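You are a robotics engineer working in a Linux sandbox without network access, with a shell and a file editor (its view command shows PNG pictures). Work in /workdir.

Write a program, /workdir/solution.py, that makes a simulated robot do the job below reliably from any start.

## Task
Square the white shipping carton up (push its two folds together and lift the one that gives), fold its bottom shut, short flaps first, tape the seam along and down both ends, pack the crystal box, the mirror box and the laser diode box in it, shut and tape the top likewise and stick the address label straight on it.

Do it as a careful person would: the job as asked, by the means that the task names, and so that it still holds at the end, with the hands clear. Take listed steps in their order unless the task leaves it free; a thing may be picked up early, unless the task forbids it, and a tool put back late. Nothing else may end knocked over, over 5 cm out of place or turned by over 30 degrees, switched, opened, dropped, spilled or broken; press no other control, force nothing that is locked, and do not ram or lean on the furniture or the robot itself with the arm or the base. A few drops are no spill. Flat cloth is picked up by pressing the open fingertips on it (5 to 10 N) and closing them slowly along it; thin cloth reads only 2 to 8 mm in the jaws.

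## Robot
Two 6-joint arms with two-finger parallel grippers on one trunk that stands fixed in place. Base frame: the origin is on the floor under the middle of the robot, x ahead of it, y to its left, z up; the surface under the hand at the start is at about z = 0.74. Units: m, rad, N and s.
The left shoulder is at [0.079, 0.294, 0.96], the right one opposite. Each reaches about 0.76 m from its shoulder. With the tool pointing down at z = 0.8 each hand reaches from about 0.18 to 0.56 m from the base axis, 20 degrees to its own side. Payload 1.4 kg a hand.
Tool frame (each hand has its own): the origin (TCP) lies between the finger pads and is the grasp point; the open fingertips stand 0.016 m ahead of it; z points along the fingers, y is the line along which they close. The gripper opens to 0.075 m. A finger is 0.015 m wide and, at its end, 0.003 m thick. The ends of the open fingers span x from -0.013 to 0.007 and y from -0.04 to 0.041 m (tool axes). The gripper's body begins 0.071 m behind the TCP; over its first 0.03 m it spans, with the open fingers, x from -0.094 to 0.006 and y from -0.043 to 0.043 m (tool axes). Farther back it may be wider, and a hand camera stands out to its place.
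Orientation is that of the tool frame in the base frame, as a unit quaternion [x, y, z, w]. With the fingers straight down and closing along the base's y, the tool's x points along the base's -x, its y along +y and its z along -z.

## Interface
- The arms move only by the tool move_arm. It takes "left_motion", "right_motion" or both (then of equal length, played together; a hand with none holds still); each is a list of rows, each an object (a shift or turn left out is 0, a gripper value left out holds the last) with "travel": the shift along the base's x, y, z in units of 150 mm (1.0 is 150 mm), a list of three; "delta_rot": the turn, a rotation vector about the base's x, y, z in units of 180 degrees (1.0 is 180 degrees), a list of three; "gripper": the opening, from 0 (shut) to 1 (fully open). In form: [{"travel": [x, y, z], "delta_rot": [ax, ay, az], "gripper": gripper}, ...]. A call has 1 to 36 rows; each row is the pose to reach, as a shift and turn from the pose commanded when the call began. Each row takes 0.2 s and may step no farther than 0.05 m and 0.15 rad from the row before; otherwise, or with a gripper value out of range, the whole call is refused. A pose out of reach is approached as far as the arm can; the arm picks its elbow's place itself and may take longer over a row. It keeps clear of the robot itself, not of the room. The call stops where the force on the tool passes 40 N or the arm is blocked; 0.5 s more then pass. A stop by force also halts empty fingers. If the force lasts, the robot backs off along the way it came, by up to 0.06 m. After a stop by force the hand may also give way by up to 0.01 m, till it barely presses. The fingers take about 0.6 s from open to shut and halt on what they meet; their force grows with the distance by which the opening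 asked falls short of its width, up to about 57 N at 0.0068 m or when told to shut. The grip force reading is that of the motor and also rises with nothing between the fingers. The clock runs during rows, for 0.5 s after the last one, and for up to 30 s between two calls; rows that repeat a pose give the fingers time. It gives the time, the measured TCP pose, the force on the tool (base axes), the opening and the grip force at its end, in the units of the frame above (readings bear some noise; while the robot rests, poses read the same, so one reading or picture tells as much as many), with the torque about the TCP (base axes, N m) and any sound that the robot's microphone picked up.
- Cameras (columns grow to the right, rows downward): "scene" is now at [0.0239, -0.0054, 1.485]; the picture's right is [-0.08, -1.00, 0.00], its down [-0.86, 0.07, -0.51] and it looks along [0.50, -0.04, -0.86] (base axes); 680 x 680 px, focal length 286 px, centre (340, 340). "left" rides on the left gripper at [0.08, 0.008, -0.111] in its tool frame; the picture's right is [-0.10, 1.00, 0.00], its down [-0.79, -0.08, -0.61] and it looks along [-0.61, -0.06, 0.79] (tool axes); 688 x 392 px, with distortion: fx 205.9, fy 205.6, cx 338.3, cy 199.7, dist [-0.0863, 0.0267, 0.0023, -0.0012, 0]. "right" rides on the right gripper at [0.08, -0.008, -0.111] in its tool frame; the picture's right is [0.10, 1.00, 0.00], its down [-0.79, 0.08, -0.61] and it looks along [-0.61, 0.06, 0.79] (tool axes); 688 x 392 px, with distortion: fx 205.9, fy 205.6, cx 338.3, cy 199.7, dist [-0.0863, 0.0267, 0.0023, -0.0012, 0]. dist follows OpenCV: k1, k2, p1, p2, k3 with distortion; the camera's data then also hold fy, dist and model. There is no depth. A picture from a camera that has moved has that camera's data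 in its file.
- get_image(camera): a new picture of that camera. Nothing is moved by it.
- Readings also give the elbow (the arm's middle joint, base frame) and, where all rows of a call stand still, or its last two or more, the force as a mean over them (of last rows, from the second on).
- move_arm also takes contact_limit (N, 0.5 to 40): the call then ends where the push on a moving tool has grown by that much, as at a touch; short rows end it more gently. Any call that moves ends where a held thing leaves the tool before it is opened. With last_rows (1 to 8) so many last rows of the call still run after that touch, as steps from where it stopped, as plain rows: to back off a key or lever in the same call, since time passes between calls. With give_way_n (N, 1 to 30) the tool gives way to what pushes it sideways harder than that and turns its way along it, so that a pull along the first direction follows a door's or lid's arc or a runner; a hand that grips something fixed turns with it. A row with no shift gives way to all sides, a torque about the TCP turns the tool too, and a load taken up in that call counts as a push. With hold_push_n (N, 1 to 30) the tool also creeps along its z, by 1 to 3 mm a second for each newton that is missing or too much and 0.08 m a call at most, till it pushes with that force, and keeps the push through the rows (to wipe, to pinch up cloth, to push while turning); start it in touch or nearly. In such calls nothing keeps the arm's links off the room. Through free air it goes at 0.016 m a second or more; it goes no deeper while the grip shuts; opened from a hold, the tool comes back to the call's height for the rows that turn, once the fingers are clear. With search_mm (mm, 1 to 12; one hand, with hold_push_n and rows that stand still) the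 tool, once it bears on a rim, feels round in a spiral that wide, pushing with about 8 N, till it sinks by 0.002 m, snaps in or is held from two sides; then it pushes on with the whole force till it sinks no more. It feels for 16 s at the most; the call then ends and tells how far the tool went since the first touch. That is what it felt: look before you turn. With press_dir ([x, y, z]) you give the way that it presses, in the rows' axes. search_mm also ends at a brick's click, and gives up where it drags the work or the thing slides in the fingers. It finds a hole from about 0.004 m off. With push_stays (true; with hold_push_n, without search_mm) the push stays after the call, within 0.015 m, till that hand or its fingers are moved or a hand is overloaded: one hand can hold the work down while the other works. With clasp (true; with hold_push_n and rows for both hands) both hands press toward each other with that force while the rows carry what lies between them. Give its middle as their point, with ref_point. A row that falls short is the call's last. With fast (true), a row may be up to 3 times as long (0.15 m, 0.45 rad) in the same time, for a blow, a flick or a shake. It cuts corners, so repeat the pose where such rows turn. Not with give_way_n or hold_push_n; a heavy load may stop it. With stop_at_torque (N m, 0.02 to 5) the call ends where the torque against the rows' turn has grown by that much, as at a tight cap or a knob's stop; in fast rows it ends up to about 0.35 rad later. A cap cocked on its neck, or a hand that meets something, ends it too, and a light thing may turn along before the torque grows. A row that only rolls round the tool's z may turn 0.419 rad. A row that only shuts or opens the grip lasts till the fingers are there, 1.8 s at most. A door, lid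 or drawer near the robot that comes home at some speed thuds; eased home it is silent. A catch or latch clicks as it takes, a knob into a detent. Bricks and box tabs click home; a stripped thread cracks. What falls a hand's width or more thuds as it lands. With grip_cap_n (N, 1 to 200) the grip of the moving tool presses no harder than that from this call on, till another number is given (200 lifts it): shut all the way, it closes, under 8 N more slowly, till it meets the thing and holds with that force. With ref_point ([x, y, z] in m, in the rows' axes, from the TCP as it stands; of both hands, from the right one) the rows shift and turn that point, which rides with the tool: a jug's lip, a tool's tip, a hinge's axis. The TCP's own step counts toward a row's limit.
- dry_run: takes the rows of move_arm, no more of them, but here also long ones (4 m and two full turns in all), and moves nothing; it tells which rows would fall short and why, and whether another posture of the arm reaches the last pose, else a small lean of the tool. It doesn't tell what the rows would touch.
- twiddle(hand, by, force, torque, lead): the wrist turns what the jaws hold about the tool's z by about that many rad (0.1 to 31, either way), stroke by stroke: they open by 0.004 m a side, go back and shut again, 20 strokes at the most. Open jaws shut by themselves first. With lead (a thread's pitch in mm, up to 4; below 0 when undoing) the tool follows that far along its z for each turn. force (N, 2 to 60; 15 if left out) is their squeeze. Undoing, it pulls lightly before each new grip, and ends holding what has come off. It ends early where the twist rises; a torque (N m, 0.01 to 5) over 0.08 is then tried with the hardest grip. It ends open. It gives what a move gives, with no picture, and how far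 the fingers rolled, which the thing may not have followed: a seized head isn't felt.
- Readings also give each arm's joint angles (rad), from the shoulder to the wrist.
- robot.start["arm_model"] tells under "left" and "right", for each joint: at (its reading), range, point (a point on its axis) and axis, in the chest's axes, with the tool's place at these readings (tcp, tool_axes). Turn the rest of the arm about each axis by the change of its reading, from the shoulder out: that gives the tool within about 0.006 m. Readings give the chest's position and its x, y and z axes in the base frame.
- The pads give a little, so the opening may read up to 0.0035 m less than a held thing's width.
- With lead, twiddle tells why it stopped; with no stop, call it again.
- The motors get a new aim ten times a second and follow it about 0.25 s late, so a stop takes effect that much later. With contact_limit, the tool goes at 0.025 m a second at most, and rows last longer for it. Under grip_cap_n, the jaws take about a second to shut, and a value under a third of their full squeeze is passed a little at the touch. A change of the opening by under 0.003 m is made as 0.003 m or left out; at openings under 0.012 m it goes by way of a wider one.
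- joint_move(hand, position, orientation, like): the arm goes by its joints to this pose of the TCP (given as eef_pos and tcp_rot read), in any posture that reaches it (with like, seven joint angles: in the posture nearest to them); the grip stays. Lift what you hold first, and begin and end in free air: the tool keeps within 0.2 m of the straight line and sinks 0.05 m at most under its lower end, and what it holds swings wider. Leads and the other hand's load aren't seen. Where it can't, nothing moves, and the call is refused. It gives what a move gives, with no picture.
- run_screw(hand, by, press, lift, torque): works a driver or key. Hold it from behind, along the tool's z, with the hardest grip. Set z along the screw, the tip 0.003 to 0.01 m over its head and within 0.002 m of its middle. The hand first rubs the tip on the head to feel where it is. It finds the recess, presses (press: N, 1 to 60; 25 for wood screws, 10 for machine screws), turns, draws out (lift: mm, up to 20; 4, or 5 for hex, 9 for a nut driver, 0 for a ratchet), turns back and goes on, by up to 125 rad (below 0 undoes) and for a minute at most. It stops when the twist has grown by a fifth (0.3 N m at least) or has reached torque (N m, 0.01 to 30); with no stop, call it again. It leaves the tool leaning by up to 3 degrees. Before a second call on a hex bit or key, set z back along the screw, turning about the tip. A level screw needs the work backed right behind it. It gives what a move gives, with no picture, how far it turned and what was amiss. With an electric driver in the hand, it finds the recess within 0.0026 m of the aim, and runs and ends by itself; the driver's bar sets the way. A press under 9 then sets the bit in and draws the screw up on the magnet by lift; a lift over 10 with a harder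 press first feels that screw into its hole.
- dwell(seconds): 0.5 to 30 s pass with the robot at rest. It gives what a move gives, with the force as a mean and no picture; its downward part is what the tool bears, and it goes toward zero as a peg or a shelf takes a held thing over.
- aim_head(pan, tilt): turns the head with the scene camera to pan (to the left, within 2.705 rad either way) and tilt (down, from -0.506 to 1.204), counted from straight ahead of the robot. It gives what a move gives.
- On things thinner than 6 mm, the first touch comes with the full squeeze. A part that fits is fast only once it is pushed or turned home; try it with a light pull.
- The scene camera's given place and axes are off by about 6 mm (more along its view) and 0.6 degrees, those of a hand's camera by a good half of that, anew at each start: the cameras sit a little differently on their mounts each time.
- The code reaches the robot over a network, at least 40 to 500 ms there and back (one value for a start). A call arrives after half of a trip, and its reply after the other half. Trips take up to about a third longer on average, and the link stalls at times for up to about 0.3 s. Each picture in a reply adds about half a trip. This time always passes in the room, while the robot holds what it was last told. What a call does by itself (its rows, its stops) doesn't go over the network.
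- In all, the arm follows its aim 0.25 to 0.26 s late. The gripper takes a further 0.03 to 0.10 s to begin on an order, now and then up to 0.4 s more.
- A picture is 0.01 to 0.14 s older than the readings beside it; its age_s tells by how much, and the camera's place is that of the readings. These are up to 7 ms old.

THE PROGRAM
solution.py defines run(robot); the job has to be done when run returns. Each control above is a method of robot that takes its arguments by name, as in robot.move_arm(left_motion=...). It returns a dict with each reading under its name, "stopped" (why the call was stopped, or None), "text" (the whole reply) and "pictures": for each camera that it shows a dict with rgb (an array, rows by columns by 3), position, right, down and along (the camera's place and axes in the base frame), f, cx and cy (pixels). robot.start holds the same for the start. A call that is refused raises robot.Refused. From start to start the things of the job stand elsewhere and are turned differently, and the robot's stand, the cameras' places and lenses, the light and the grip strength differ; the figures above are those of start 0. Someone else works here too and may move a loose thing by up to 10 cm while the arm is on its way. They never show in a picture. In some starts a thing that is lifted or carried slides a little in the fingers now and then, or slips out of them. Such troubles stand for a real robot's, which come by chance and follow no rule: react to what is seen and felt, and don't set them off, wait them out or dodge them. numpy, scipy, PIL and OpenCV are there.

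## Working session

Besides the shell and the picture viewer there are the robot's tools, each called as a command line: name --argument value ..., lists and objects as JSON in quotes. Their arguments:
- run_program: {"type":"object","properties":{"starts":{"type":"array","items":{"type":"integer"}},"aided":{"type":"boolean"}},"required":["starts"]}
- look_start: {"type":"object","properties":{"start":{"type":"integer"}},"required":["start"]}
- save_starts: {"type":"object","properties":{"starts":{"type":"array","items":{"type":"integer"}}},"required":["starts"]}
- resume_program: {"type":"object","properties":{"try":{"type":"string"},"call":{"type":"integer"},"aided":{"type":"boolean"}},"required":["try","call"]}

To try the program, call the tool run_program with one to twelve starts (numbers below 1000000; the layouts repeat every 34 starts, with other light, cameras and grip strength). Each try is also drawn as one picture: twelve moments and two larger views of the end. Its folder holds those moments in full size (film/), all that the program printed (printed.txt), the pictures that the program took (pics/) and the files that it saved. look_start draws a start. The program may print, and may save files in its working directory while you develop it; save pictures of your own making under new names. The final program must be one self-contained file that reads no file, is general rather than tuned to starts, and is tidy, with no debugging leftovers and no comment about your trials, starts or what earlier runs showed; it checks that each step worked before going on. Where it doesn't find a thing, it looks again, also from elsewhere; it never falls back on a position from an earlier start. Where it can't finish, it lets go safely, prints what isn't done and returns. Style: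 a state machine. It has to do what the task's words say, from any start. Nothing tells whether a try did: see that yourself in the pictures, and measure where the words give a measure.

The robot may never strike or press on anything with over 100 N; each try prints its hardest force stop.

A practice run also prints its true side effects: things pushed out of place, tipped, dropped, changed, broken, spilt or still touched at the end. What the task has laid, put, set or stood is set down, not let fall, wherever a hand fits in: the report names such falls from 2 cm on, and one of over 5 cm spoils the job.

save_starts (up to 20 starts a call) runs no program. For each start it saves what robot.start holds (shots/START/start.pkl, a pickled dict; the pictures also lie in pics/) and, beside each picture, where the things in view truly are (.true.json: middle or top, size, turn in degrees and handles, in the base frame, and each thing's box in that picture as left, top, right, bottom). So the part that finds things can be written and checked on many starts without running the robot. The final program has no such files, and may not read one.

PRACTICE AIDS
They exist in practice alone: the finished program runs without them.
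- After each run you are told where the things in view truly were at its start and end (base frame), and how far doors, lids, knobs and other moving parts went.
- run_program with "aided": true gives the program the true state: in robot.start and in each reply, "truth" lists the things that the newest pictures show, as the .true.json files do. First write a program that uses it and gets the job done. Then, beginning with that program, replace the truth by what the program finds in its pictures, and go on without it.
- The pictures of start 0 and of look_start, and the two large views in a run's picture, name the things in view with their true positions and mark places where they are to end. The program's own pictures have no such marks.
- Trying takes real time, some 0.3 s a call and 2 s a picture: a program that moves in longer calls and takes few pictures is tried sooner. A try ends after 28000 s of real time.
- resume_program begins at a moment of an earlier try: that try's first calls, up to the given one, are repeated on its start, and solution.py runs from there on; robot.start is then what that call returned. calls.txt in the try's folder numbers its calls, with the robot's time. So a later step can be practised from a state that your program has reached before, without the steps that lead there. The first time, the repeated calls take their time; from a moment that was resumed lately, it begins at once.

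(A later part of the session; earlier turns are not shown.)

```bash
cd /workdir; cat src/50_hands.py src/60_job.py src/62_setup.py
```

```text
# ---------------------------------------------------------------- handling

HOME = {'left': (np.array([.24, .31, 1.]), ori(0, 5)), 'right': (np.array([.22, -.48, 1.]), ori(-45, 5))}
LOOKOUTS = {hand: [(np.array([x, s * y - .1, z]), ori(s * yaw, pitch, s * roll)) for x, y, z, yaw, pitch, roll in (
    (.33, .3, .89, -45, 10, 0), (.35, .19, .9, -88, 45, 0), (.4, .12, .89, -40, 35, 60), (.33, .06, .92, 0, 5, 0),
    (.4, .12, .89, -40, 35, -70))] for hand, s in SIDE.items()}
SEARCH_POSES = {hand: [(np.array([x, s * y, .98]), ori(s * yaw, 0)) for x, y, yaw in poses] for hand, s, poses in (
    ('left', 1, ((.3, .25, 0), (.3, .15, -45))), ('right', -1, ((.3, .4, 0), (.2, .5, 70))))}


def raised(way, height, grip=None):
    return way[0] + height * Z, way[1], grip


def backed(way, distance, grip=None):
    return way[0] - distance * way[1][:, 2], way[1], grip


def leaning(hand, point, lean):
    """The turn that tips a hanging tool away from the hand's shoulder."""
    return rot(np.cross(point - shoulder(hand), Z), lean)


def moved(way, old, new):
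    """The waypoint that stands to the new frame as this one does to the old."""
    return (new(old.local(way[0])), new.R @ old.R.T @ way[1], *way[2:])


class Handling:
    """What the states of the job have in common: looking for things, taking them up and setting them down."""

    def __init__(self, robot):
        self.robot, self.arms = robot, Arms(robot)
        self.eyes, self.way_back = Eyes(robot, self.arms), {h: None for h in HANDS}

    def home(self, *hands):
        hands = hands or HANDS
        self.arms.move(.045, .14, by_joints=True, hold=1, **{h: [HOME[h]] for h in hands})
        self.arms.resync(*hands)

    def search(self, what, find, hand):
        """Looks for a thing with the scene camera, and then with the hand out of its way and with the hand's own."""
        found = find(self.eyes.look())
        for way in SEARCH_POSES[hand]:
            if found is None:
                self.arms.move(by_joints=True, hold=1, **{hand: [way]})
                found = find(self.eyes.look()) or find(self.eyes.look(hand))
                self.home(hand)
        if found is None:
            raise Failed(f'the {what} is not to be seen')
        return found

    def choose(self, hand, paths, solids):
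        """The first of the paths that is easy to reach and clear of the solids, or else the nearest to that."""
        return max(paths, key=lambda path: min(self.arms.margin(hand, path) / .1, clearance(path, solids) / .008, 1.))

    def take(self, hand, what, parts, frame, grasp, width, squeeze, hover=.085):
        """Grips a thing from above, after a last look at it from there. Gives its frame and the grasp."""
        arms = self.arms
        arms.move(by_joints=True, **{hand: [raised(grasp, hover + .05, OPEN)]})
        arms.move(hold=1, **{hand: [raised(grasp, hover)]})
        seen = refine(self.eyes.look(hand), parts, frame)
        if seen is None:
            raise Failed(f'the {what} is no longer where it was')
        grasp = moved(grasp, frame, seen)
        arms.move(.014, hold=1, **{hand: [raised(grasp, .04, min(width + .03, OPEN)), grasp]})
        arms.fingers(hand, 0., squeeze)
        self.way_back[hand] = [raised(grasp, .12), raised(grasp, .03), grasp]
        self.check_hold(hand, what, width)
        return seen, grasp

    def check_hold(self, hand, what, width):
        if abs(self.arms.gap(hand) - width + .002) > .007:
            raise Failed(f'the {what} is not in the fingers')

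    def let_go(self, hand, width, rise=.1):
        self.way_back[hand] = None
        self.arms.fingers(hand, min(width + .022, OPEN), 200)
        self.arms.shift(.025, **{hand: [.04 * Z, rise * Z]})

    def holds(self, hand):
        return self.way_back[hand] is not None and self.arms.gap(hand) > .008

    def ease_off(self, hand):
        """Takes the load off a hand and draws it back and up, out of whatever it touches."""
        arms = self.arms
        arms.shift(.01, **{hand: [0 * Z]})
        if not self.holds(hand):
            arms.fingers(hand, min(arms.gap(hand) + .012, OPEN), 200)
        back = .03 * Z - .04 * arms.pose(hand)[1][:, 2]
        arms.shift(.015, **{hand: [back * [0, 0, 1] if self.holds(hand) else back, back + .04 * Z]})

    def put_back(self, hand):
        if self.holds(hand):
            self.arms.move(.025, .09, **{hand: self.way_back[hand][:-1]})
            self.arms.move(.008, hold=1, **{hand: self.way_back[hand][-1:]})
            self.let_go(hand, self.arms.gap(hand))
        self.way_back[hand] = None


# ---------------------------------------------------------------- the job

BOX_SQUEEZE = 13.
HANDLE_WIDTH, HANDLE_GRASP = .022, np.array([.006, 0, .025])
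GUN_WEIGHT, GUN_MIDDLE = 4., np.array([.12, .01, .03])
RETRIES = 2
ROLLER, ROLLER_RADIUS = np.array([.2345, -.0325, .029]), .0125
SHUT_FINGERS = np.array([[x, side * np.interp(-z, (-.016, .02, .055), (.003, .0095, .027)), z] for side in (1, -1)
                         for z in np.arange(.016, -.04, -.004) for x in (.006, .9 * z - .024)])
HOLD_Y = .075
LEFT_TIP = np.array([0, OPEN / 2, .016])
RIM = {'bottom': .175, 'top': .103}


def on_fold(tube, opening, x, inward, above):
    """A point near the fold that rises as the lying tube opens."""
    return tube(x, -LONG - .15 * cos(opening) + inward, .15 * sin(opening) + above)


def on_top(tube, opening, inward):
    """The left fingertip of the open right hand on the lying tube's top."""
    R = tube.R @ rot(X, np.interp(opening, (90, 110), (22, 6))) @ ori(0, 8)
    return at(on_fold(tube, opening, -.01, inward, .005), R, OPEN, LEFT_TIP)


def on_flap(outward, angle, r, off=0.):
    """The point r from the hinge of the flap on that side, bent in by the angle, and off its outer face."""
    return outward * (abs(outward) @ [WIDE - .0015, LONG, 0] - r * sin(angle) + off * cos(angle)) + Z * (r * cos(angle) + off * sin(angle))


def over(rim, hand, point, tilt, grip=0., lean=0.):
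    """The fingertips at a point of the carton, with the hand tilted toward its own end of the seam."""
    return at(rim(point), rim.R @ rot(Y, -lean) @ ori(-90 * SIDE[hand], tilt), grip, [.003, 0, .016])


def on_long_flap(rim, hand, angle, y, off=0.):
    """The shut fingertips on a long flap: the left on the near one, the right on the far one."""
    return over(rim, hand, on_flap(-SIDE[hand] * X, angle, .057, off + .004) + y * Y, 45)


def flap_force(outward, angle):
    """The force that bends a flap, with a little more downward than it takes."""
    dip = max(angle, 35) + 8 * cos(angle)
    return abs(outward) @ [4.5, 3.2, 0] * np.interp(angle, (0, 25), (.3, 1)) * (-cos(dip) * outward - sin(dip) * Z)


def plough(rim, outward, angle, off=0., along=0.):
    """The fingers' slanted edge on the top edge of a flap, and their tips on its face once it leans further than they do."""
    R = rim.R @ rot(abs(outward), -abs(outward) @ [20, 10, 0]) @ ori(heading(-outward), np.interp(angle, (0, 30, 60, 90), (10, 22, 32, 38)))
    if angle < 26:
        return at(rim(on_flap(outward, angle, FLAP, off) + along), R, 0., [-.02, 0, .006])
    return at(rim(on_flap(outward, angle, FLAP - .014, off) + along), R, 0., [np.interp(angle, (55, 70), (-.01, .004)), 0, .016])


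def peg(rim, hand, outward, off=0., depth=.028):
    """The shut fingers hanging beside a wall, near the corner where they turn the carton to the left."""
    along = np.cross(Z, outward)
    point = rim((outward + along) * [WIDE, LONG, 0] - .022 * along - depth * Z)
    lean = np.interp(np.linalg.norm((point - shoulder(hand))[:2]), (.4, .56), (4, 34))
    R = leaning(hand, point, lean) @ ori(rim.yaw + heading(outward) - 90 * SIDE[hand])
    fingers = (SHUT_FINGERS - TIP) @ R.T @ rim.R
    return at(point + rim.R @ outward * (off - (fingers[fingers[:, 2] < depth] @ outward).min()), R, 0.)


class Job(Handling):
    """The states of the job. Each looks, acts, checks its work and names the state that comes next."""

    def __init__(self, robot):
        super().__init__(robot)
        self.spot = Frame(.41, -.105, 0)
        self.carton = self.gun = self.gun_home = self.held = self.label = None
        self.boxes, self.end, self.strips, self.opening = {}, 'bottom', 0, 90.

    # ------------------------------------------------------------ getting ready

    def survey(self):
        self.robot.aim_head(pan=-.2, tilt=1.1)
        self.home()
        self.eyes.true_scene()
        flat = self.search('flat carton', find_flat, 'right')
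        self.gun = self.gun_home = self.search('tape gun', find_gun, 'right')
        self.label = self.search('address label', find_label, 'left')
        self.boxes = {name: self.find_box(name) for name in BOXES}
        things = [(FLAT[0], flat), (GUN[1], self.gun), (FEEDER[0], self.label)]
        things += [(box_parts(name)[0], box) for name, box in self.boxes.items()]
        for hand in HANDS:
            self.eyes.true_hand(hand, LOOKOUTS[hand], [Part(f(part.corners), part.inside, part.outside) for part, f in things])
            self.home(hand)
        if self.search('flat carton', find_flat, 'right').off(flat) > .004:
            raise Failed('the carton was moved while the hands were trued on it')
        return self.make_room

    def find_box(self, name):
        return self.search(name, lambda view: find_box(view, name, self.gun), 'left')

    def take_box(self, name, pitch):
        """Grips a box across its width, with the left hand tipped along it by about pitch."""
        length, width, height = BOXES[name][1]
        box = self.boxes[name] = self.find_box(name)
        grasps = [(box(0, 0, height - .013), leaning('left', box.p, lean) @ ori(box.yaw + angle, pitch))
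                  for lean in (0, 6, 12, 18, 24) for angle in range(0, 360, 90 if length == width else 180)]
        solids = [(self.label, FEEDER_SHAPE)] + [(f, box_parts(n)[0].corners) for n, f in self.boxes.items() if n != name]
        grasp = self.choose('left', [[g, raised(g, .06)] for g in grasps], solids)[0]
        return self.take('left', name, box_parts(name), box, grasp, width, BOX_SQUEEZE)

    def make_room(self):
        """Sets aside, one by one, the boxes that stand where the carton will be worked on."""
        name = next((n for n, box in self.boxes.items() if self.spot.local(box.p)[1] < .22), None)
        if name is None:
            return self.turn_gun
        free = free_table(self.eyes.look(), [self.boxes[name](box_parts(name)[0].corners)])
        places = self.spot(np.array([[x, y, 0] for x in np.arange(-.21, .12, .01) for y in np.arange(.245, .48, .01)]))
        reach = np.linalg.norm((places - shoulder('left'))[:, :2], axis=1)
        score = np.minimum(free(places), .075) - .05 * abs(reach - .33) - np.maximum(abs(reach - .33) - .1, 0)
        place, width = places[score.argmax()], BOXES[name][1][1]
        if free(place)[0] < .04:
            raise Failed(f'there is no free place for the {name}')
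        box, grasp = self.take_box(name, 8)
        target = Frame(*place[:2], box.yaw + heading(place - shoulder('left')) - heading(grasp[1][:, 1]) + 90)
        down, lift = moved(grasp, box, target), .055 if clearance(
            [(box.p + t * (place - box.p) + .07 * Z, grasp[1]) for t in np.linspace(0, 1, 6)], [(self.label, FEEDER_SHAPE)]) > .03 else .095
        self.arms.move(.025, left=[raised(grasp, lift)])
        self.arms.move(.025, by_joints=True, left=[raised(down, lift)])
        self.arms.move(.012, hold=1, left=[raised(down, -.002)])
        self.let_go('left', width)
        self.home('left')
        self.boxes[name] = self.find_box(name)
        return self.make_room

    def take_gun(self, backward):
        """Grips the gun's handle with the hand camera toward its tail, or toward its head for taping."""
        gun = self.gun = self.search('tape gun', find_gun, 'right')
        grasps = [(gun(HANDLE_GRASP), ori(gun.yaw + 180 * backward, pitch)) for pitch in ((0,) if backward else (15, 8, 0, 24))]
        grasp = self.arms.easiest('right', [[g, raised(g, .08)] for g in grasps])[0]
        self.gun, grasp = self.take('right', 'tape gun', GUN, gun, grasp, HANDLE_WIDTH, 200)
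        p, R = self.arms.pose('right')
        self.held = R.T @ (self.gun.p - p), R.T @ self.gun.R
        return grasp

    def lay_gun(self, grasp, target):
        """Carries the gun, just gripped where it lay, to a place on the table."""
        arms, down = self.arms, moved(grasp, self.gun, target)
        arms.move(.015, right=[self.bearing_gun(raised(grasp, .045))])
        arms.move(.02, .09, by_joints=True, right=[self.bearing_gun(raised(down, .045))])
        self.check_hold('right', 'tape gun', HANDLE_WIDTH)
        arms.move(.008, hold=1, right=[down])
        self.let_go('right', HANDLE_WIDTH)
        self.home('right')
        self.gun = self.search('tape gun', find_gun, 'right')

    def turn_gun(self):
        """Lays the gun clear of the carton, turned so that the hand can take it the way it is held for taping."""
        free = free_table(self.eyes.look(), [self.gun(GUN_SHAPE), self.search('flat carton', find_flat, 'right')(FLAT[0].corners)])
        places = [Frame(*self.spot(x, y)[:2], self.spot.yaw + angle) for angle in (-110, -120, -100, -130)
                  for y in (-.36, -.35, -.37, -.34, -.33, -.32) for x in (-.01, .01, -.03, .03, .05, -.05)]
        target = max(places, key=lambda f: min(free(f(.13, .029))[0] / .065, free(f.p)[0] / .03, 1.))
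        self.lay_gun(self.take_gun(False), target)
        if self.gun.off(target) > .04 or abs(wrap(self.gun.yaw - target.yaw)) > 15:
            raise Failed('the tape gun does not lie where it was put')
        return self.slide_flat

    def slide_flat(self):
        """Slides the flat carton under two fingertips to the spot, square to it."""
        arms, flat = self.arms, self.search('flat carton', find_flat, 'right')
        target = Frame(*self.spot(.005, .022 - FLAT_SHIFT)[:2], self.spot.yaw)
        angle = wrap(target.yaw - flat.yaw)
        if flat.off(target) < .018 and abs(angle) < 6:
            return self.square_up
        angle = 0 if abs(angle) > 35 and flat.off(target) > .04 else np.clip(angle, -55, 55)
        paths = {}
        for hand, s in SIDE.items():
            tips = [flat.p + t * (target.p - flat.p) + rot(Z, self.spot.yaw + (t - .5) * angle) @ [0, s * .095, .009 - .003 * s]
                    for t in np.linspace(0, 1, 6)]
            paths[hand] = arms.easiest(hand, [[raised(at(tips[0], R), .08, 0.)] + [at(tip, R) for tip in tips]
                                              for R in (ori(-35 * s, pitch) for pitch in (15, 25, 35, 45))])
        arms.move(by_joints=True, **{h: path[:1] for h, path in paths.items()})
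        arms.move(.025, **{h: [raised(path[1], .015)] for h, path in paths.items()})
        arms.move(.008, **{h: [pushing(h, path[1], -4 * Z)] for h, path in paths.items()})
        arms.track(9., 2, .01, **{h: [raised(way, arms.pose(h)[0][2] - way[0][2]) for way in path[1:]] for h, path in paths.items()})
        arms.shift(.02, left=[.02 * Z, .08 * Z], right=[.02 * Z, .08 * Z])
        self.home()
        return self.slide_flat

    # ------------------------------------------------------------ setting the carton up

    def find_tube(self):
        return self.search('opened carton', lambda view: find_tube(view, self.spot, self.end == 'top'), 'right')

    def find_carton(self, flaps):
        """The standing carton's frame at the height of its upper hinges."""
        self.carton, self.opening = self.search('carton', lambda view: find_carton(view, self.carton, RIM[self.end], flaps), 'right')
        return self.carton.raised(RIM[self.end])

    def square_up(self):
        """Pushes the folds together and lifts the right one, which gives; then swings one finger over the tube's top."""
        arms = self.arms
        flat = self.search('flat carton', find_flat, 'right')
        tube = Frame(*flat(0, FLAT_SHIFT)[:2], flat.yaw)

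        def stop(y, z):
            return at(tube(-.005, LONG + y, z), tube.R @ rot(X, -40) @ ori(), 0.)

        def lift(opening, inward, above, x=-.035, tilt=0, swing=-90):
            R = tube.R @ rot(Z, swing) @ rot(X, tilt) @ ori(0, np.interp(opening, (20, 60), (12, 0)))
            return at(on_fold(tube, opening, x, inward, above), R, OPEN, [.007, -OPEN / 2, .016])

        arms.move(by_joints=True, left=[stop(.025, .1)], right=[lift(0, -.02, .12)])
        arms.move(.018, hold=1, left=[stop(.022, -.004)], right=[lift(0, -.018, -.003)])
        arms.move(.005, left=[stop(-.005, -.004)], right=[lift(0, .015, -.003)])
        for force, opening in ((6, 12), (17.5, 12), (7, 18)):
            arms.move(.01, hold=1, left=[pushing('left', stop(0, -.004), -force * tube.R[:, 1])],
                      right=[pushing('right', lift(opening, 0, -.003), force * tube.R[:, 1])])
        arms.move(.008, left=[stop(-.005, -.004)], right=[lift(35, .018, -.009)])
        if (arms.goal['right'][0] - arms.pose('right')[0]) @ tube.R[:, 1] > .03:
            arms.move(.01, left=[stop(0, 0), stop(.03, .02)], right=[lift(0, .01, 0), lift(0, -.02, 0)])
            raise Failed('the fold did not give')
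        arms.move(.01, left=[stop(-.003, -.003)], right=[lift(a, .015, -.002 - a * .0002) for a in (50, 70, 85)])
        arms.move(.015, .1, right=[lift(85, .015, -.016, -.015, 27)] + [lift(87, .015, -.016, -.015, 27, a) for a in (-60, -30, 0)])
        self.press_top(tube, 88, .07)
        arms.shift(.02, left=[[0, .03, .02], [0, .12, .14]])
        self.overfold(tube, .07)
        return self.check_square

    def press_top(self, tube, opening, inward):
        self.arms.move(.005, hold=1, right=[pushing('right', on_top(tube, opening, inward), tube.R @ [0, 2, -8], LEFT_TIP)])

    def overfold(self, tube, inward):
        """Drags the tube's top past square, since it springs back."""
        arms = self.arms
        arms.move(.008, hold=5, right=[pushing('right', on_top(tube, a, inward), tube.R @ [0, 3, -8], LEFT_TIP) for a in (100, 110, 120, 130, 136)])
        arms.rest(8)
        arms.move(.01, right=[raised(on_top(tube, a, inward), z) for a, z in ((130, .004), (120, .008), (110, .012), (102, .03))])
        arms.shift(right=[tube.R @ [-.03, -.1, .04]])
        self.home()

    def check_square(self):
        tube, opening = self.find_tube()
        if opening > 88:
            return self.stand_up
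        self.arms.move(by_joints=True, right=[raised(on_top(tube, opening, .05), .06, OPEN)])
        self.arms.move(.015, right=[raised(on_top(tube, opening, .05), .005)])
        self.press_top(tube, opening, .05)
        self.overfold(tube, .05)
        return self.check_square

    def stand_up(self):
        """Pinches the upper long flap on the near side and draws the lying carton up onto its far end."""
        arms, (tube, _) = self.arms, self.find_tube()
        rim, place = RIM[self.end], Frame(*self.spot(0, self.spot.local(tube.p)[1] + .005)[:2], self.spot.yaw)
        hinge = tube(-WALL, 0, 2 * WIDE - .002)
        lifts = [(-.06, .055, 40), (-.02, .11, 15), (.045, .088, 14), (.066, .06, 12), (.066, .12, 22)]

        def path(lean):
            hold = lambda yaw, pitch: ori(yaw, pitch, -90) @ rot(Y, lean)
            return [(hinge + tube.R @ shift, hold(tube.yaw, 60), .06) for shift in ([-.11, -.06, .11], [-.105, 0, .03], [-.06, 0, .005], [-.045, 0, .026])] + [
                (place(x, 0, rim + z), hold(place.yaw, pitch)) for x, z, pitch in lifts]

        ways = arms.easiest('right', [path(lean) for lean in (-20, -30, -10)])
        arms.move(by_joints=True, right=ways[:1])
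        arms.move(.02, right=ways[1:3])
        arms.move(.008, hold=3, squeeze=200, right=[(*ways[3][:2], 0.)])
        arms.move(.015, .06, right=ways[4:6])
        arms.move(.01, .06, right=ways[6:7])
        arms.move(.006, .06, right=ways[7:8])
        arms.fingers('right', .04)
        arms.move(.02, right=ways[8:])
        self.home('right')
        self.carton = place
        return self.fold_short_flaps

    def true_up(self):
        """Draws the near wall along by its flap until the standing carton is square."""
        arms, rim = self.arms, self.find_carton('up')
        slant = WIDE * cos(self.opening)

        def pinch(y, z, grip=None):
            return rim(-.005 - WIDE * sin(self.opening), y, z), rim.R @ ori(0, 14, -90), grip

        arms.move(by_joints=True, right=[pinch(slant, .115, .04)])
        arms.move(.015, right=[pinch(slant, .062)])
        arms.fingers('right', 0., 20)
        arms.move(.005, hold=2, right=[pinch(-1.3 * slant, .062)])
        arms.fingers('right', .04, 200)
        arms.move(.02, right=[pinch(-1.3 * slant, .115)])
        self.home('right')
        return self.fold_short_flaps

    def spread_flaps(self):
        """Bends the long flaps a little outward, so that the short ones go in between them."""
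        arms, rim = self.arms, self.find_carton('up')

        def inside(hand, angle, z=0., force=0.):
            outward = -SIDE[hand] * X
            return pushing(hand, over(rim, hand, on_flap(outward, angle, .058, -.006) + [0, -.018 * SIDE[hand], z], 52), rim.R @ outward * force)

        arms.move(by_joints=True, **{h: [inside(h, 14, .045)] for h in HANDS})
        arms.move(.015, **{h: [inside(h, 14)] for h in HANDS})
        arms.move(.008, hold=3, **{h: [inside(h, 0), inside(h, -26, 0, 3.)] for h in HANDS})
        arms.move(.02, **{h: [inside(h, 10), inside(h, 10, .045)] for h in HANDS})
        self.home()
        return self.fold_short_flaps

    def bend(self, **paths):
        self.arms.move(.008, hold=2, **paths)
        if self.arms.miss(*paths) > .03:
            raise Failed('a flap does not go down')

    def fold_short_flaps(self):
        arms, rim = self.arms, self.find_carton('up')
        if abs(self.opening - 90) > 4:
            return self.true_up

        def folding(*angles):
            return {h: [pushing(h, plough(rim, s * Y, a), rim.R @ flap_force(s * Y, a)) for a in angles] for h, s in SIDE.items()}

        arms.move(by_joints=True, **{h: [plough(rim, s * Y, 0, .06)] for h, s in SIDE.items()})
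        arms.move(.015, **{h: [plough(rim, s * Y, 0, .006)] for h, s in SIDE.items()})
        arms.move(.008, hold=2, **folding(8, 25))
        if arms.miss(*HANDS) > .022:
            arms.move(.015, **{h: [plough(rim, s * Y, 0, .06)] for h, s in SIDE.items()})
            self.home()
            return self.spread_flaps
        self.bend(**folding(40, 55, 70, 85, 100))
        if max(arms.push(h, TIP)[2] for h in HANDS) > -1.8:
            raise Failed('a short flap is not under the fingers')
        arms.move(.02, **{h: [plough(rim, s * Y, 75), plough(rim, s * Y, 45, .01), plough(rim, s * Y, 10, .06)] for h, s in SIDE.items()})
        self.home()
        return self.fold_long_flaps

    def fold_long_flaps(self):
        """The right hand holds the short flaps down while the far long one is bent in, and that one while the near one is."""
        arms, rim = self.arms, self.find_carton('up')

        def keel(y, z):
            return at(rim(-.03, y, z), rim.R @ ori(96, 47, 180), 0., [-.0535, 0, -.0275])

        def pinch(side, angle, grip=0., y=.088, off=0.):
            return over(rim, 'left', on_flap(side * X, angle, .056, off) + y * Y, 65 if side > 0 else 86, grip, side * angle)

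        def take(side):
            arms.move(left=[pinch(side, 0, .05, .15)])
            arms.track(left=[pinch(side, 0, .05, .12), pinch(side, 0, .05)], again=1)
            arms.fingers('left', 0., 20)
            arms.track(left=[pinch(side, a) for a in (12, 24, 36, 48)])

        def tip(hand, angle, off=0.):
            return on_long_flap(rim, hand, angle, .035 * SIDE[hand], off)

        via = [(rim(-.02, -.14, .12), rim.R @ ori(70, 40), 0.), (rim(-.03, -.09, .125), rim.R @ ori(80, 47, 90))]
        arms.move(by_joints=True, left=[over(rim, 'left', (0, .11, .09), 35)], right=via[:1])
        arms.move(right=[via[1], keel(-.05, .1)])
        arms.track(left=[over(rim, 'left', (0, .07, z), 35) for z in (.04, .01, -.01)],
                   right=[keel(-.03, z) for z in (.08, .06, .04, .02)])
        arms.track(right=[keel(-.02, .005), keel(0, .003), keel(0, -.003)])
        arms.move(left=[over(rim, 'left', (0, .1, .05), 35), over(rim, 'left', (0, .15, .06), 50)])
        take(1)
        arms.move(.008, left=[pushing('left', pinch(1, 54), -2.5 * Z)])
        arms.shift(.02, right=[rim.R @ [-.005, -.025, .045], rim.R @ [.005, -.06, .105]])
        arms.move(right=via[::-1] + [tip('right', 55, .04)])
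        self.bend(left=[pushing('left', pinch(1, a), -3 * Z) for a in (66, 76)])
        arms.move(.01, right=[tip('right', 76, .008), pushing('right', tip('right', 76), -4.5 * Z)])
        arms.move(hold=3, left=[pinch(1, 74, .028, off=.007)])
        arms.move(.012, left=[pinch(1, 74, .028, .14, .008)])
        self.bend(right=[pushing('right', tip('right', a), -force * Z) for a, force in ((84, 6), (90, 9))])
        arms.move(left=[pinch(1, 35, .05, .16)])
        take(-1)
        arms.track(left=[pinch(-1, a) for a in (60, 72, 72, 56, 40)])
        arms.fingers('left', .04)
        arms.move(.015, left=[pinch(-1, 38, .04, .14)])
        arms.move(left=[over(rim, 'left', (-.05, .14, .08), 55), tip('left', 30, .015)])
        self.bend(left=[pushing('left', tip('left', a), rim.R @ flap_force(-X, a) * min(a / 40 - .8, 1)) for a in (45, 60, 75, 93)])
        arms.move(.02, **{h: [tip(h, 72), tip(h, 42, .015), over(rim, h, (-.02 * s, .13 * s, .085), 45, lean=15)] for h, s in SIDE.items()})
        self.home()
        return self.tape
```

```bash
cd /workdir; cat src/64_tape.py src/69_machine.py; cat src/30_view.py src/40_things.py
```

```text
    # ------------------------------------------------------------ taping

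    def hold_down(self, rim, z=.004, grip=.04, lean=0., force=(0, 0, -9)):
        """The left fingertips on both sides of the seam."""
        return pushing('left', over(rim, 'left', (0, HOLD_Y, z), 48, grip, lean), rim.R @ force)

    def shut_flaps(self, rim):
        """Presses both long flaps down; then the left hand spreads its fingers over the seam and holds them alone."""
        arms = self.arms

        def tip(hand, angle, off=0.):
            return on_long_flap(rim, hand, angle, HOLD_Y - .065 * (hand == 'right'), off)

        arms.move(by_joints=True, **{h: [raised(tip(h, 25, .015), .04, 0.)] for h in HANDS})
        arms.move(.02, **{h: [tip(h, 25, .015)] for h in HANDS})
        self.bend(**{h: [pushing(h, tip(h, a), rim.R @ flap_force(-s * X, a) * share)
                         for a, share in ((35, .2), (50, .5), (65, .8), (80, 1), (90, 1.4))] for h, s in SIDE.items()})
        arms.move(.01, hold=2, left=[self.hold_down(rim, .007, lean=10, force=(0, 0, -6)), self.hold_down(rim)])
        arms.shift(.02, right=[rim.R @ [0, -.01, .03], rim.R @ [0, -.14, .08]])
        self.home('right')

    def roller(self, rim, point, lean, force=(0, 0, 0)):
        """The waypoint that has the gun's roller at a point of the carton, its handle leaning back along the seam."""
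        p, R = self.held
        R_tool = rim.R @ rot(X, lean) @ np.column_stack([-Z, -Y, -X]) @ R.T
        way = at(rim(point), R_tool, None, p + R @ ROLLER)
        return pushing('right', self.bearing_gun(way), rim.R @ force, p + R @ ROLLER)

    def bearing_gun(self, way):
        return pushing('right', way, GUN_WEIGHT * Z, self.held[0] + self.held[1] @ GUN_MIDDLE)

    def tape(self):
        """Lays a strip up the right end wall and along the seam past its middle."""
        arms, rim = self.arms, self.find_carton('shut' if self.strips else 'loose')
        if self.strips:
            arms.move(by_joints=True, left=[self.hold_down(rim, .06, force=(0, 0, 0))])
            arms.move(.012, left=[self.hold_down(rim, .01, force=(0, 0, 0)), self.hold_down(rim)])
        else:
            self.shut_flaps(rim)
        place = self.take_gun(True)
        rim = self.find_carton('shut')
        via = [self.bearing_gun(way) for way in (raised(place, .03), raised(place, .15), (self.spot(.05, -.345, .29), ori(self.spot.yaw + 40, 40)))]
        arms.move(.015, right=via[:1])
        self.way_back['right'] = via[::-1] + [place]
        arms.move(.025, .09, right=via[1:] + [self.roller(rim, (0, -.19, -.03), 18)])
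        self.eyes.look(), self.eyes.look('right')
        wall, top, shift = -LONG - ROLLER_RADIUS, .004 + ROLLER_RADIUS, np.zeros(3)
        for y, z, lean, push, down in ((wall - .015, -.06, 18, 0, 0), (wall - .005, -.06, 18, 0, 0), (wall, -.06, 18, 6, 0), (wall, -.045, 18, 6, 0), (wall, -.03, 18, 6, 0),
                                       (wall, -.015, 18, 6, 0), (wall, -.005, 18, 5, 0), (wall, -.005, 18, 0, 0), (wall, top + .005, 15, 0, 0), (-.103, top + .005, 10, 0, 0),
                                       (-.103, top, 10, 0, 6), *((y, top, 5, 0, 6) for y in (-.08, -.055, -.03, -.005, .02)), (.02, top + .03, 5, 0, 0), (0, .14, 15, 0, 0)):
            arms.move(.006, .04, right=[self.roller(rim, shift + (0, y, z), lean, (0, push, -down))], left=[self.hold_down(rim, force=(0, -.5 * push, -9))])
            miss = rim.local(arms.point('right', self.held[0] + self.held[1] @ ROLLER)) - (0, y, z)
            shift[0] = np.clip(shift[0] - .6 * miss[0], -.02, .02)
            log('    roll', round(y, 3), round(z, 3), push, down, np.round(miss * 1e3), np.round(shift[0] * 1e3), arms.heard)
        self.eyes.look()
        arms.move(.025, .09, right=[self.roller(rim, (0, -.19, .06), 18)])
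        self.put_back('right')
        arms.shift(.02, left=[.03 * Z, rim.R @ [0, .08, .08]])
        arms.move(by_joints=True, right=[(rim(-.01, -.2, .03), rim.R @ ori(75, 30), OPEN)], left=[HOME['left']])
        self.eyes.look('right')
        self.home()
        self.strips += 1
        return self.turn_carton if self.strips == 1 else self.tip_over

    def turn_carton(self):
        """Turns the carton end for end, in two strokes, with a hand at each of two opposite corners."""
        arms, rim = self.arms, self.find_carton('shut')
        done = rim.yaw - self.spot.yaw
        if done > 172:
            self.carton = Frame(*rim.p[:2], rim.yaw - 180)
            return self.tape
        outward, end = (X, 110) if done < 70 else (-Y, 180)
        stages = [Frame(*(rim.p + t * (self.spot.p - rim.p))[:2], rim.yaw + t * (end - done), rim.p[2]) for t in np.linspace(0, 1, 12)]
        arms.move(by_joints=True, **{h: [raised(peg(rim, h, s * outward, .016), .08, 0.)] for h, s in SIDE.items()})
        arms.move(.02, **{h: [peg(rim, h, s * outward, .016)] for h, s in SIDE.items()})
        arms.move(.012, .08, hold=1, **{h: [peg(stage, h, s * outward, -.002) for stage in stages] for h, s in SIDE.items()})
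        arms.move(.015, **{h: [peg(stages[-1], h, s * outward, .014), raised(peg(stages[-1], h, s * outward, .014), .08)] for h, s in SIDE.items()})
        self.home()
        self.carton = Frame(*stages[-1].pose)
        return self.turn_carton

    def tip_over(self):
        self.find_carton('shut')
        return None

    # ------------------------------------------------------------ the machine

    def recover(self):
        """Eases off, puts back what is still held and withdraws, so that a state can begin anew."""
        for hand in reversed(HANDS):
            for step in (self.ease_off, self.put_back, self.home):
                try:
                    step(hand)
                except (Failed, self.robot.Refused) as trouble:
                    print(f'{step.__name__}: {trouble}')

    def run(self):
        state, entries, failures = self.survey, {}, {}
        while state:
            key = state.__name__, self.end
            entries[key] = entries.get(key, 0) + 1
            try:
                if entries[key] > 8:
                    return print(f'Not done: {key[0]} does not get there.')
                state = state()
            except (Failed, self.robot.Refused) as trouble:
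                print(f'{key[0]}: {trouble}')
                failures[key] = failures.get(key, 0) + 1
                self.recover()
                if failures[key] > RETRIES:
                    return print(f'Not done: {key[0]} and all that follows it.')
        print('Done.')


def run(robot):
    Job(robot).run()

# ---------------------------------------------------------------- seeing

def ramp(value, low, high):
    return np.clip((value - low) / (high - low), 0, 1)


def sample(image, uv):
    flat = np.asarray(uv, np.float32).reshape(-1, np.shape(uv)[-2], 2)
    out = cv2.remap(image, flat[..., 0], flat[..., 1], cv2.INTER_LINEAR, borderMode=cv2.BORDER_CONSTANT)
    return out.reshape(np.shape(uv)[:-1] + image.shape[2:])


def block(x, y, z):
    """The corners of a box with the given ranges; a single number is a half width."""
    x, y = ((-v, v) if np.isscalar(v) else v for v in (x, y))
    return np.array([[a, b, c] for a in x for b in y for c in z], float)


def disc(x, y, radius, heights):
    return np.array([[x + radius * cos(a), y + radius * sin(a), z] for a in range(0, 360, 20) for z in heights])


class Part:
    """A convex part of a thing, told by the colours inside and outside its outline.

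    Where the outline runs inside the hull of `hidden`, something may cover it, and it isn't used.
    """

    def __init__(self, corners, inside, outside, hidden=None):
        self.corners, self.inside, self.outside, self.hidden = corners, inside, outside, hidden


def camera_pose(shot, mount):
    """The place and axes of a camera that is shifted and turned by mount from where it is said to be."""
    R = Rotation.from_matrix(np.column_stack([shot[k] for k in ('right', 'down', 'along')])).as_matrix()
    return np.array(shot['position']) + R @ mount[:3], R @ turn(mount[3:])


class View:
    """A picture with its camera."""

    def __init__(self, shot, p, R):
        self.shot, self.rgb, self.p, self.R = shot, np.asarray(shot['rgb'], np.float32), p, R
        self.focal = np.array([shot['f'], shot.get('fy', shot['f'])], float)
        self.centre = np.array([shot['cx'], shot['cy']], float) - .5
        self.dist = np.array(shot.get('dist', np.zeros(5)), float)
        self.colours = {}

    def as_from(self, p, R):
        """Moves points so that they show in this view as they would from another place and axes."""
        return lambda points: self.p + (points - p) @ R @ self.R.T

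    def px(self, points):
        c = (np.asarray(points) - self.p) @ self.R
        xy = c[..., :2] / np.maximum(c[..., 2:], 1e-3)
        if self.dist.any():
            k1, k2, p1, p2, k3 = self.dist
            x, y = xy[..., 0], xy[..., 1]
            r2 = x * x + y * y
            k = 1 + r2 * (k1 + r2 * (k2 + r2 * k3))
            xy = np.stack([x * k + 2 * p1 * x * y + p2 * (r2 + 2 * x * x), y * k + p1 * (r2 + 2 * y * y) + 2 * p2 * x * y], -1)
        return xy * self.focal + self.centre

    def ground(self, uv, z):
        """The points at height z that are seen at these pixels."""
        K = np.array([[self.focal[0], 0, self.centre[0]], [0, self.focal[1], self.centre[1]], [0, 0, 1]])
        xy = cv2.undistortPoints(np.asarray(uv, float).reshape(-1, 1, 2), K, self.dist).reshape(-1, 2)
        rays = np.column_stack([xy, np.ones(len(xy))]) @ self.R.T
        return self.p + rays * ((z - self.p[2]) / rays[:, 2:])

    def sort_colours(self, white, wood):
        """Makes a map from 0 to 1 for each colour that matters, given how the card and the table look."""
        r, g, b = np.moveaxis((self.rgb + 4) / (white + 4), 2, 0)
        wr, wg, wb = (wood + 4) / (white + 4)
        pale = np.log(b / r / (wb / wr)) / np.log(wr / wb)
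        tint = np.log(g / r) - (1 - np.clip(pale, -1, 1)) * np.log(wg / wr)
        neutral = ramp(pale, .35, .65) * ramp(pale, 1.6, 1.35) * ramp(abs(tint), .25, .15)
        self.colours = {
            'white': neutral * ramp(g, .42, .54),
            'dark': ramp(pale, .4, .65) * ramp(np.maximum(np.maximum(r, g), b), .5, .38) * ramp(abs(tint), .35, .2),
            'wood': ramp(pale, .6, .35) * ramp(abs(tint), .3, .2) * ramp(r / wr, .3, .45),
            'bare': ramp(abs(pale), .3, .2) * ramp(abs(tint), .12, .07) * ramp(r / wr, .55, .68),
            'tape': ramp(pale, .2, -.15) * ramp(g / r, .35, .45) * ramp(r, .25, .35),
            'red': ramp(g / r, .56, .42) * ramp(b / g, .5, .7) * ramp(r, .15, .25),
            'green': ramp(g / np.maximum(r, b), 1.15, 1.4),
            'blue': ramp(b / np.maximum(r, g), 1.2, 1.5) * ramp(b, .2, .3),
            'any': np.ones_like(r)}
        self.colours = {k: v.astype(np.float32) for k, v in self.colours.items()}
        return self

    def map(self, colour):
        return 1 - self.colours[colour[4:]] if colour.startswith('not ') else self.colours[colour]

    def share(self, colour, points):
        """How much of the points, given in the base frame, shows this colour."""
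        return float(sample(self.map(colour), self.px(points)).mean())

    def outline(self, part, place, spacing=4.):
        """Points on the part's outline, in its own frame, and the outward directions in the picture."""
        if ((place(part.corners) - self.p) @ self.R[:, 2]).min() < .01:
            return np.zeros((0, 3)), np.zeros((0, 2))
        uv = self.px(place(part.corners))
        hull = cv2.convexHull(uv.astype(np.float32), returnPoints=False)[:, 0]
        ends = np.roll(hull, -1)
        along = np.concatenate([[0], np.cumsum(np.linalg.norm(uv[ends] - uv[hull], axis=1))])
        stations = np.linspace(0, along[-1], int(np.clip(along[-1] / spacing, 24, 140)), endpoint=False) + .3
        edge = np.searchsorted(along, stations) - 1
        t = ((stations - along[edge]) / np.diff(along)[edge])[:, None]
        a, b = part.corners[hull[edge]], part.corners[ends[edge]]
        points = a + t * (b - a)
        here = self.px(place(points))
        normals = (self.px(place(points + .01 * (b - a))) - here)[:, ::-1] * [1, -1]
        normals /= np.linalg.norm(normals, axis=1)[:, None]
        normals *= np.sign(((here - uv.mean(0)) * normals).sum(1))[:, None]
        free = ((here > 0) & (here < self.rgb.shape[1::-1])).all(1)
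        if part.hidden is not None:
            cover = cv2.convexHull(self.px(place(part.hidden)).astype(np.float32))
            free &= [cv2.pointPolygonTest(cover, tuple(map(float, q)), False) < 0 for q in here + 1.5 * normals]
        return points[free], normals[free]

    def edges(self, part, uv, normals, reach):
        """For each outline point, the part's edge within reach along the normal, and whether there is one."""
        steps = np.arange(-reach - 2.5, reach + 2.51, .5)
        lines = uv[:, None] + steps[None, :, None] * normals[:, None]
        across = normals[:, None, ::-1] * [1, -1]
        rgb = sum(sample(self.rgb, lines + k * across) for k in (-1, 0, 1)) / 3
        strength = np.linalg.norm(rgb[:, 7:-3] - rgb[:, 3:-7], axis=2)
        if self.colours:
            inside, outside = sample(self.map(part.inside), lines), sample(self.map(part.outside), lines)
            fitting = np.maximum(inside[:, :-10], inside[:, 2:-8]) * np.maximum(outside[:, 10:], outside[:, 8:-2])
        else:
            fitting = np.ones_like(strength)
        steps, best = steps[5:-5], (strength * fitting).argmax(1)
        peak = np.take_along_axis(strength, best[:, None], 1)
        weight = np.maximum(strength - .6 * peak, 0) * (abs(steps - steps[best][:, None]) < 1.6)
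        offset = (weight * steps).sum(1) / (weight.sum(1) + 1e-9)
        found = (peak[:, 0] > 12) & (fitting[np.arange(len(best)), best] > .4) & (abs(offset) < reach - .4)
        return uv + offset[:, None] * normals, found

    def locate(self, parts, near, radius, turns, step=.008, gap=3.):
        """Finds a thing that stands within radius of a place, turned by one of the angles from it.

        Gives its frame and the share of its outline that was found.
        """
        grid = np.arange(-radius, radius + 1e-9, step)
        shifts = np.array([[x, y, 0] for x in grid for y in grid if np.hypot(x, y) <= radius + step])
        soft = {k: cv2.blur(self.map(k), (3, 3)) for part in parts for k in (part.inside, part.outside)}
        candidates = []
        for angle in turns:
            frame, score = Frame(*near.p[:2], near.yaw + angle), np.zeros(len(shifts))
            for part in parts:
                points, normals = self.outline(part, frame, 9.)
                if len(points):
                    uv = self.px(frame(points) + shifts[:, None])
                    score += (sample(soft[part.inside], uv - gap * normals) * sample(soft[part.outside], uv + gap * normals)).sum(1)
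            candidates.append((score.max(), frame.pose + shifts[score.argmax()]))
        candidates.sort(key=lambda c: -c[0])
        pose, share = max((fit([(self, parts, lambda v: Frame(*v))], guess, [.03, .03, 15]) for _, guess in candidates[:3]),
                          key=lambda fitted: fitted[1])
        return Frame(*pose), share

    def patches(self, colour, z, least_area):
        """The middles, at height z, of the patches of a colour that lie within the arms' range, largest first."""
        count, _, stats, middles = cv2.connectedComponentsWithStats((self.colours[colour] > .5).astype(np.uint8))
        found = []
        for size, middle in zip(stats[1:, cv2.CC_STAT_AREA], middles[1:]):
            point = self.ground(middle, z)[0]
            area = size * ((point - self.p) @ self.R[:, 2]) ** 2 / self.focal.prod()
            if area > least_area and min(np.linalg.norm((point - shoulder(h))[:2]) for h in HANDS) < .75:
                found.append((area, point))
        return sorted(found, key=lambda patch: -patch[0])



def fit(cases, guess, spread, reaches=(6, 4, 2.5)):
    """Refines the numbers for which, in each case (view, parts, place), place(numbers) lays the parts on their edges.

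    Gives the numbers and the share of the outlines that was found.
    """
    values, spread, share = np.array(guess, float), np.array(spread, float), 0.
    for reach in reaches:
        seen, total = [], 0
        for view, parts, place in cases:
            marked, placed = [np.zeros((0, 7))], place(values)
            for part in parts:
                points, normals = view.outline(part, placed)
                if len(points):
                    marks, found = view.edges(part, view.px(placed(points)), normals, reach)
                    marked.append(np.column_stack([points, normals, marks])[found])
                total += len(points)
            seen.append(np.concatenate(marked))
        if sum(map(len, seen)) < 6:
            return values, 0.

        def misses(v):
            return np.concatenate([((view.px(place(v)(s[:, :3])) - s[:, 5:]) * s[:, 3:5]).sum(1)
                                   for (view, _, place), s in zip(cases, seen)])

        def costs(v):
            miss = misses(v) * 6 / reach
            return np.append(np.sign(miss) * np.sqrt(np.log1p(miss ** 2)), (v - guess) / spread)

        values = least_squares(costs, values, x_scale=spread, max_nfev=20).x
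        share = np.sum(abs(misses(values)) < 1.2) / total
    return values, share

# ---------------------------------------------------------------- the things

PLATFORM = block((-.0705, .1555), .4047, (.893,))
LONG, WIDE, WALL, FLAP = .1115, .078, .051, .075
BOXES = {'mirror box': ('red', (.05, .05, .035)), 'laser diode box': ('blue', (.065, .045, .03)),
         'crystal box': ('green', (.085, .04, .035))}
FLAT_HALF, FLAT_SHIFT = np.array([.1268, .1833]), .0745
FLAT = [Part(block(*FLAT_HALF, (.0075,)) - block(0, FLAT_HALF[1], (0,))[:, 1:2] * .016 * Z, 'white', 'wood')]
FINGERS = [np.array([[.005, -.001, .016], [.005, .0025, .016], [-.035, 0, -.02], [.006, .0095, -.02]]) * [1, side, 1]
           + side * OPEN / 2 * Y for side in (1, -1)]
HAND_SHAPE = np.array([[x, side * y, z] for side in (1, -1) for x, y, z in (
    (.007, .041, .016), (-.013, .041, .016), (.006, .05, -.02), (-.045, .04, -.02), (.006, .064, -.055),
    (-.07, .042, -.045), (-.094, .043, -.071), (-.094, 0, -.071), (.095, .02, -.1))])
GUN_SHAPE = block((-.06, .25), (-.045, .085), (0, .058))
FEEDER_SHAPE = block((-.06, .085), .06, (0, .076))
GUN = [Part(block((-.058, .07), (-.008, .012), (.013, .041)), 'red', 'not red'),
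       Part(disc(.13, .029, .039, (.05,)), 'red', 'not red')]
LABEL_HALF, LABEL_HEIGHT = np.array([.057, .038]), .075
FEEDER = [Part(block((-.06, .055), LABEL_HALF[1], (LABEL_HEIGHT,)), 'white', 'not white'),
          Part(block((-.025, .083), .059, (0, .071)), 'dark', 'wood', block(*LABEL_HALF + .007, (LABEL_HEIGHT,)))]


def box_parts(name):
    colour, (length, width, height) = BOXES[name]
    return [Part(block(length / 2, width / 2, (0, height)), colour, 'not ' + colour)]


def lying_parts(bottom_shut):
    """The carton on a long wall; once its bottom is shut, that end is toward +x."""
    return [Part(block((-WALL - FLAP, WALL + (.003 if bottom_shut else FLAP)), LONG, (.002, 2 * WIDE - .002)), 'white', 'wood')]


def standing_parts(rim, flaps):
    """The carton with its upper hinges at height rim; its upper flaps are 'up', 'shut' or 'loose'."""
    body, whole = block(WIDE, LONG, (0, rim)), block(WIDE, LONG, (0, rim + FLAP))
    return [Part(whole if flaps == 'up' else body, 'white', 'wood', whole if flaps == 'loose' else None)]


def carry(p, R, old, new):
    """Where a pose gets to that rides with a tool from its old pose to a new one."""
    return new[0] + new[1] @ old[1].T @ (p - old[0]), new[1] @ old[1].T @ R


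class Eyes:
    """Takes pictures. The scene camera is trued on the robot's own platform, and the hands on what that camera sees."""

    def __init__(self, robot, arms):
        self.robot, self.arms, self.white, self.wood = robot, arms, None, None
        self.mount = {camera: np.zeros(6) for camera in ('scene', *HANDS)}

    def look(self, camera='scene'):
        shot = self.robot.get_image(camera=camera)['pictures'][camera]
        p, R = camera_pose(shot, self.mount[camera])
        if camera in HANDS:
            p, R = carry(p, R, self.arms.reading(camera), self.arms.pose(camera))
        view = View(shot, p, R)
        return view if self.white is None else view.sort_colours(self.white, self.wood)

    def true_hand(self, hand, lookouts, landmarks):
        """Finds the arm's error and its camera's mount from how the landmarks and the fingers look from several poses."""
        cases = []
        for way in lookouts:
            self.arms.move(by_joints=True, hold=1, **{hand: [(*way, OPEN)]})
            view, (p, R) = self.look(hand), self.arms.reading(hand)

            def room(v, view=view, said=(p, R), q=joints(hand, p, R)):
                place, axes = tool_pose(hand, q + v[:6])
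                return view.as_from(*carry(*camera_pose(view.shot, v[9:]), said, (place + v[6:9], axes)))

            cases += [(view, landmarks, room), (view, [Part(p + finger @ R.T, 'dark', 'not dark') for finger in FINGERS],
                                                lambda v, view=view: view.as_from(*camera_pose(view.shot, v[9:])))]
        values, share = fit(cases, np.zeros(15), np.repeat([.015, .07, .015, .004, .005], 3), (30, 18, 12, 8, 5, 3, 2.5))
        if share < .22:
            raise Failed(f"the {hand} hand's pictures don't agree with the scene camera's")
        self.arms.error[hand], self.mount[hand] = values[:9], values[9:]
        self.arms.slacken(hand)

    def true_scene(self):
        """Finds the scene camera's mount and learns the colours of the card and the table; gives the picture it took."""
        self.white = None
        view = self.look()
        mount, share = fit([(view, [Part(PLATFORM, 'any', 'any')], lambda v: view.as_from(*camera_pose(view.shot, v)))],
                           np.zeros(6), [.006, .006, .012, .01, .01, .01], (12, 6, 3, 2.5))
        if share > .45:
            self.mount['scene'], view = mount, View(view.shot, *camera_pose(view.shot, mount))
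        spots = np.array([[x, y, TABLE] for x in np.arange(.3, .58, .01) for y in np.arange(-.45, .3, .01)])
        rgb = sample(view.rgb, view.px(spots))
        r, g, b = rgb.T + 1
        wood = rgb[(b < .6 * r) & (g > .55 * r) & (g < .88 * r)]
        white = rgb[(b > .66 * r) & (b < 1.1 * r) & (g > np.median(wood[:, 1]))] if len(wood) else []
        if min(len(wood), len(white)) < 20:
            raise Failed('the table with the carton is not in view')
        self.white, self.wood = np.median(white, axis=0), np.median(wood, axis=0)
        return view.sort_colours(self.white, self.wood)


def find_flat(view):
    """The flat carton's middle, its x across the flaps and its y toward the upper layer's short panel."""
    found = [view.locate(FLAT, Frame(*point[:2], 0), .06, range(0, 180, 6), .012, 4.)
             for _, point in view.patches('white', TABLE, .02)[:4]]
    if not found or max(share for _, share in found) < .6:
        found.append(view.locate(FLAT, Frame(.42, -.15, 0), .25, range(0, 180, 6), .012, 4.))
    frame, share = max(found, key=lambda f: f[1])
    if share < .35:
        return None
    slit = []
    for side in (1, -1):
        strip = [[x, side * y, .01] for y in np.arange(.018, .052, .002) for x in np.r_[-.115:-.06:.006, .06:.115:.006]]
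        grey = sample(view.rgb, view.px(frame(strip)))[:, 1].reshape(17, -1).mean(1)
        slit.append(np.median(grey) - grey.min())
    guess = [*frame.p[:2], wrap(frame.yaw + (0 if slit[0] > slit[1] else 180))]
    return Frame(*fit([(view, FLAT, lambda v: Frame(*v))], guess, [.03, .03, 15], (3, 2.5))[0])


def find_tube(view, near, bottom_shut=False):
    """The carton lying on a long wall: the middle of that wall, and the angle to which the end walls are raised."""
    def place(v):
        return lambda points: Frame(*v[:3])(points + points[:, 2:] * [0, -cos(v[3]), sin(v[3]) - 1])

    parts = lying_parts(bottom_shut)
    start, _ = view.locate(parts, near, .11, range(-24, 25, 6), .01, 4.)
    values, share = max((fit([(view, parts, place)], [*start.pose + [0, .1 * cos(a), 0], a], [.03, .03, 15, 20], (9, 6, 4, 2.5))
                         for a in (70, 88)), key=lambda fitted: fitted[1])
    return (Frame(*values[:3]), values[3]) if share > .4 else None


def find_carton(view, near, rim, flaps):
    """The middle of the standing carton, and the angle between its walls."""
    def place(v):
        return lambda points: Frame(*v[:3])(points + points[:, :1] * [sin(v[3]) - 1, -cos(v[3]), 0])

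    parts = standing_parts(rim, flaps)
    start, _ = view.locate(parts, near, .11, range(-24, 25, 6), .008, 3.)
    values, share = max((fit([(view, parts, place)], [*start.pose, a], [.03, .03, 15, 20 if flaps == 'up' else 3], (8, 6, 4, 2.5))
                         for a in ((75, 90) if flaps == 'up' else (90,))), key=lambda fitted: fitted[1])
    return (Frame(*values[:3]), values[3]) if share > .3 else None


def find_box(view, name, gun):
    colour, (length, width, height) = BOXES[name]
    found = [view.locate(box_parts(name), Frame(*point[:2], 0), .03, range(0, 180, 10), .004, 1.5)
             for area, point in view.patches(colour, TABLE + .7 * height, 2e-4)
             if area < 2 * length * width and np.linalg.norm(gun.local(point) * [.45, 1, 0] - [.025, .01, 0]) > .06][:5]
    frame, share = max(found, key=lambda f: f[1], default=(None, 0))
    return frame if share > .5 else None


def find_gun(view):
    """The middle of the tape gun's handle, with x toward its head."""
    found = [view.locate(GUN, Frame(*point[:2], 0), .05, range(0, 360, 8), .007, 2.)
             for _, point in view.patches('red', TABLE + .04, .0012)[:3]]
    frame, share = max(found, key=lambda f: f[1], default=(None, 0))
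    return frame if share > .45 else None


def find_label(view):
    """The label on its feeder, with x from its free end into the feeder."""
    found = [view.locate(FEEDER, Frame(*point[:2], 0), .03, range(0, 360, 8), .005, 2.)
             for area, point in view.patches('white', TABLE + LABEL_HEIGHT, .002) if area < .015][:5]
    frame, share = max(found, key=lambda f: f[1], default=(None, 0))
    return frame if share > .45 else None



def refine(view, parts, frame, least=.35):
    """The frame of a thing that is expected at about this one, or None if it isn't there."""
    pose, share = fit([(view, parts, lambda v: Frame(*v))], frame.pose, [.015, .015, 8], (14, 8, 4, 2.5))
    return Frame(*pose) if share > least and Frame(*pose).off(frame) < .025 else None


def free_table(view, movable):
    """Gives a function that tells how far points are from the table's edges and from whatever stands on it.

    What lies within the movable sets of corners counts as bare table.
    """
    shades = np.log(cv2.GaussianBlur(view.rgb, (0, 0), 1.2) + 8)
    even = np.linalg.norm(cv2.morphologyEx(shades, cv2.MORPH_GRADIENT, np.ones((3, 3))), axis=2) < .15
    _, labels = cv2.connectedComponents((even & (view.colours['bare'] > .4)).astype(np.uint8), connectivity=4)
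    grid = np.stack(np.meshgrid(np.arange(-.4, 1., .005), np.arange(-1., .8, .005), [TABLE], indexing='ij'), -1)[:, :, 0]
    pixels = np.clip(view.px(grid).round().astype(int), 0, np.array(labels.shape[::-1]) - 1)
    near = labels[pixels[130:220, 100:260, 1], pixels[130:220, 100:260, 0]]
    bare = (labels == np.bincount(near[near > 0]).argmax()).astype(np.uint8)
    table = cv2.fillConvexPoly(np.zeros_like(bare), cv2.convexHull(cv2.findNonZero(bare)), 1)
    for corners in movable:
        hull = cv2.convexHull(view.px(corners).astype(np.int32))
        cv2.polylines(cv2.fillConvexPoly(bare, hull, 1), [hull], True, 1, 18)
    bare = cv2.morphologyEx(bare, cv2.MORPH_CLOSE, np.ones((5, 5))) & table
    distance = .005 * cv2.distanceTransform(bare[pixels[..., 1], pixels[..., 0]], cv2.DIST_L2, 5)
    return lambda points: sample(distance, ((np.reshape(points, (-1, 3)) - grid[0, 0]) / .005)[:, 1::-1])


def clearance(path, solids):
    """How far the open hand stays from solids, each a frame and its corners, at the waypoints of a path."""
    points = np.concatenate([p + HAND_SHAPE @ R.T for p, R, *_ in path])
    return min((np.maximum(corners.min(0) - frame.local(points), frame.local(points) - corners.max(0)).max(1).min()
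                for frame, corners in solids), default=1.)
```

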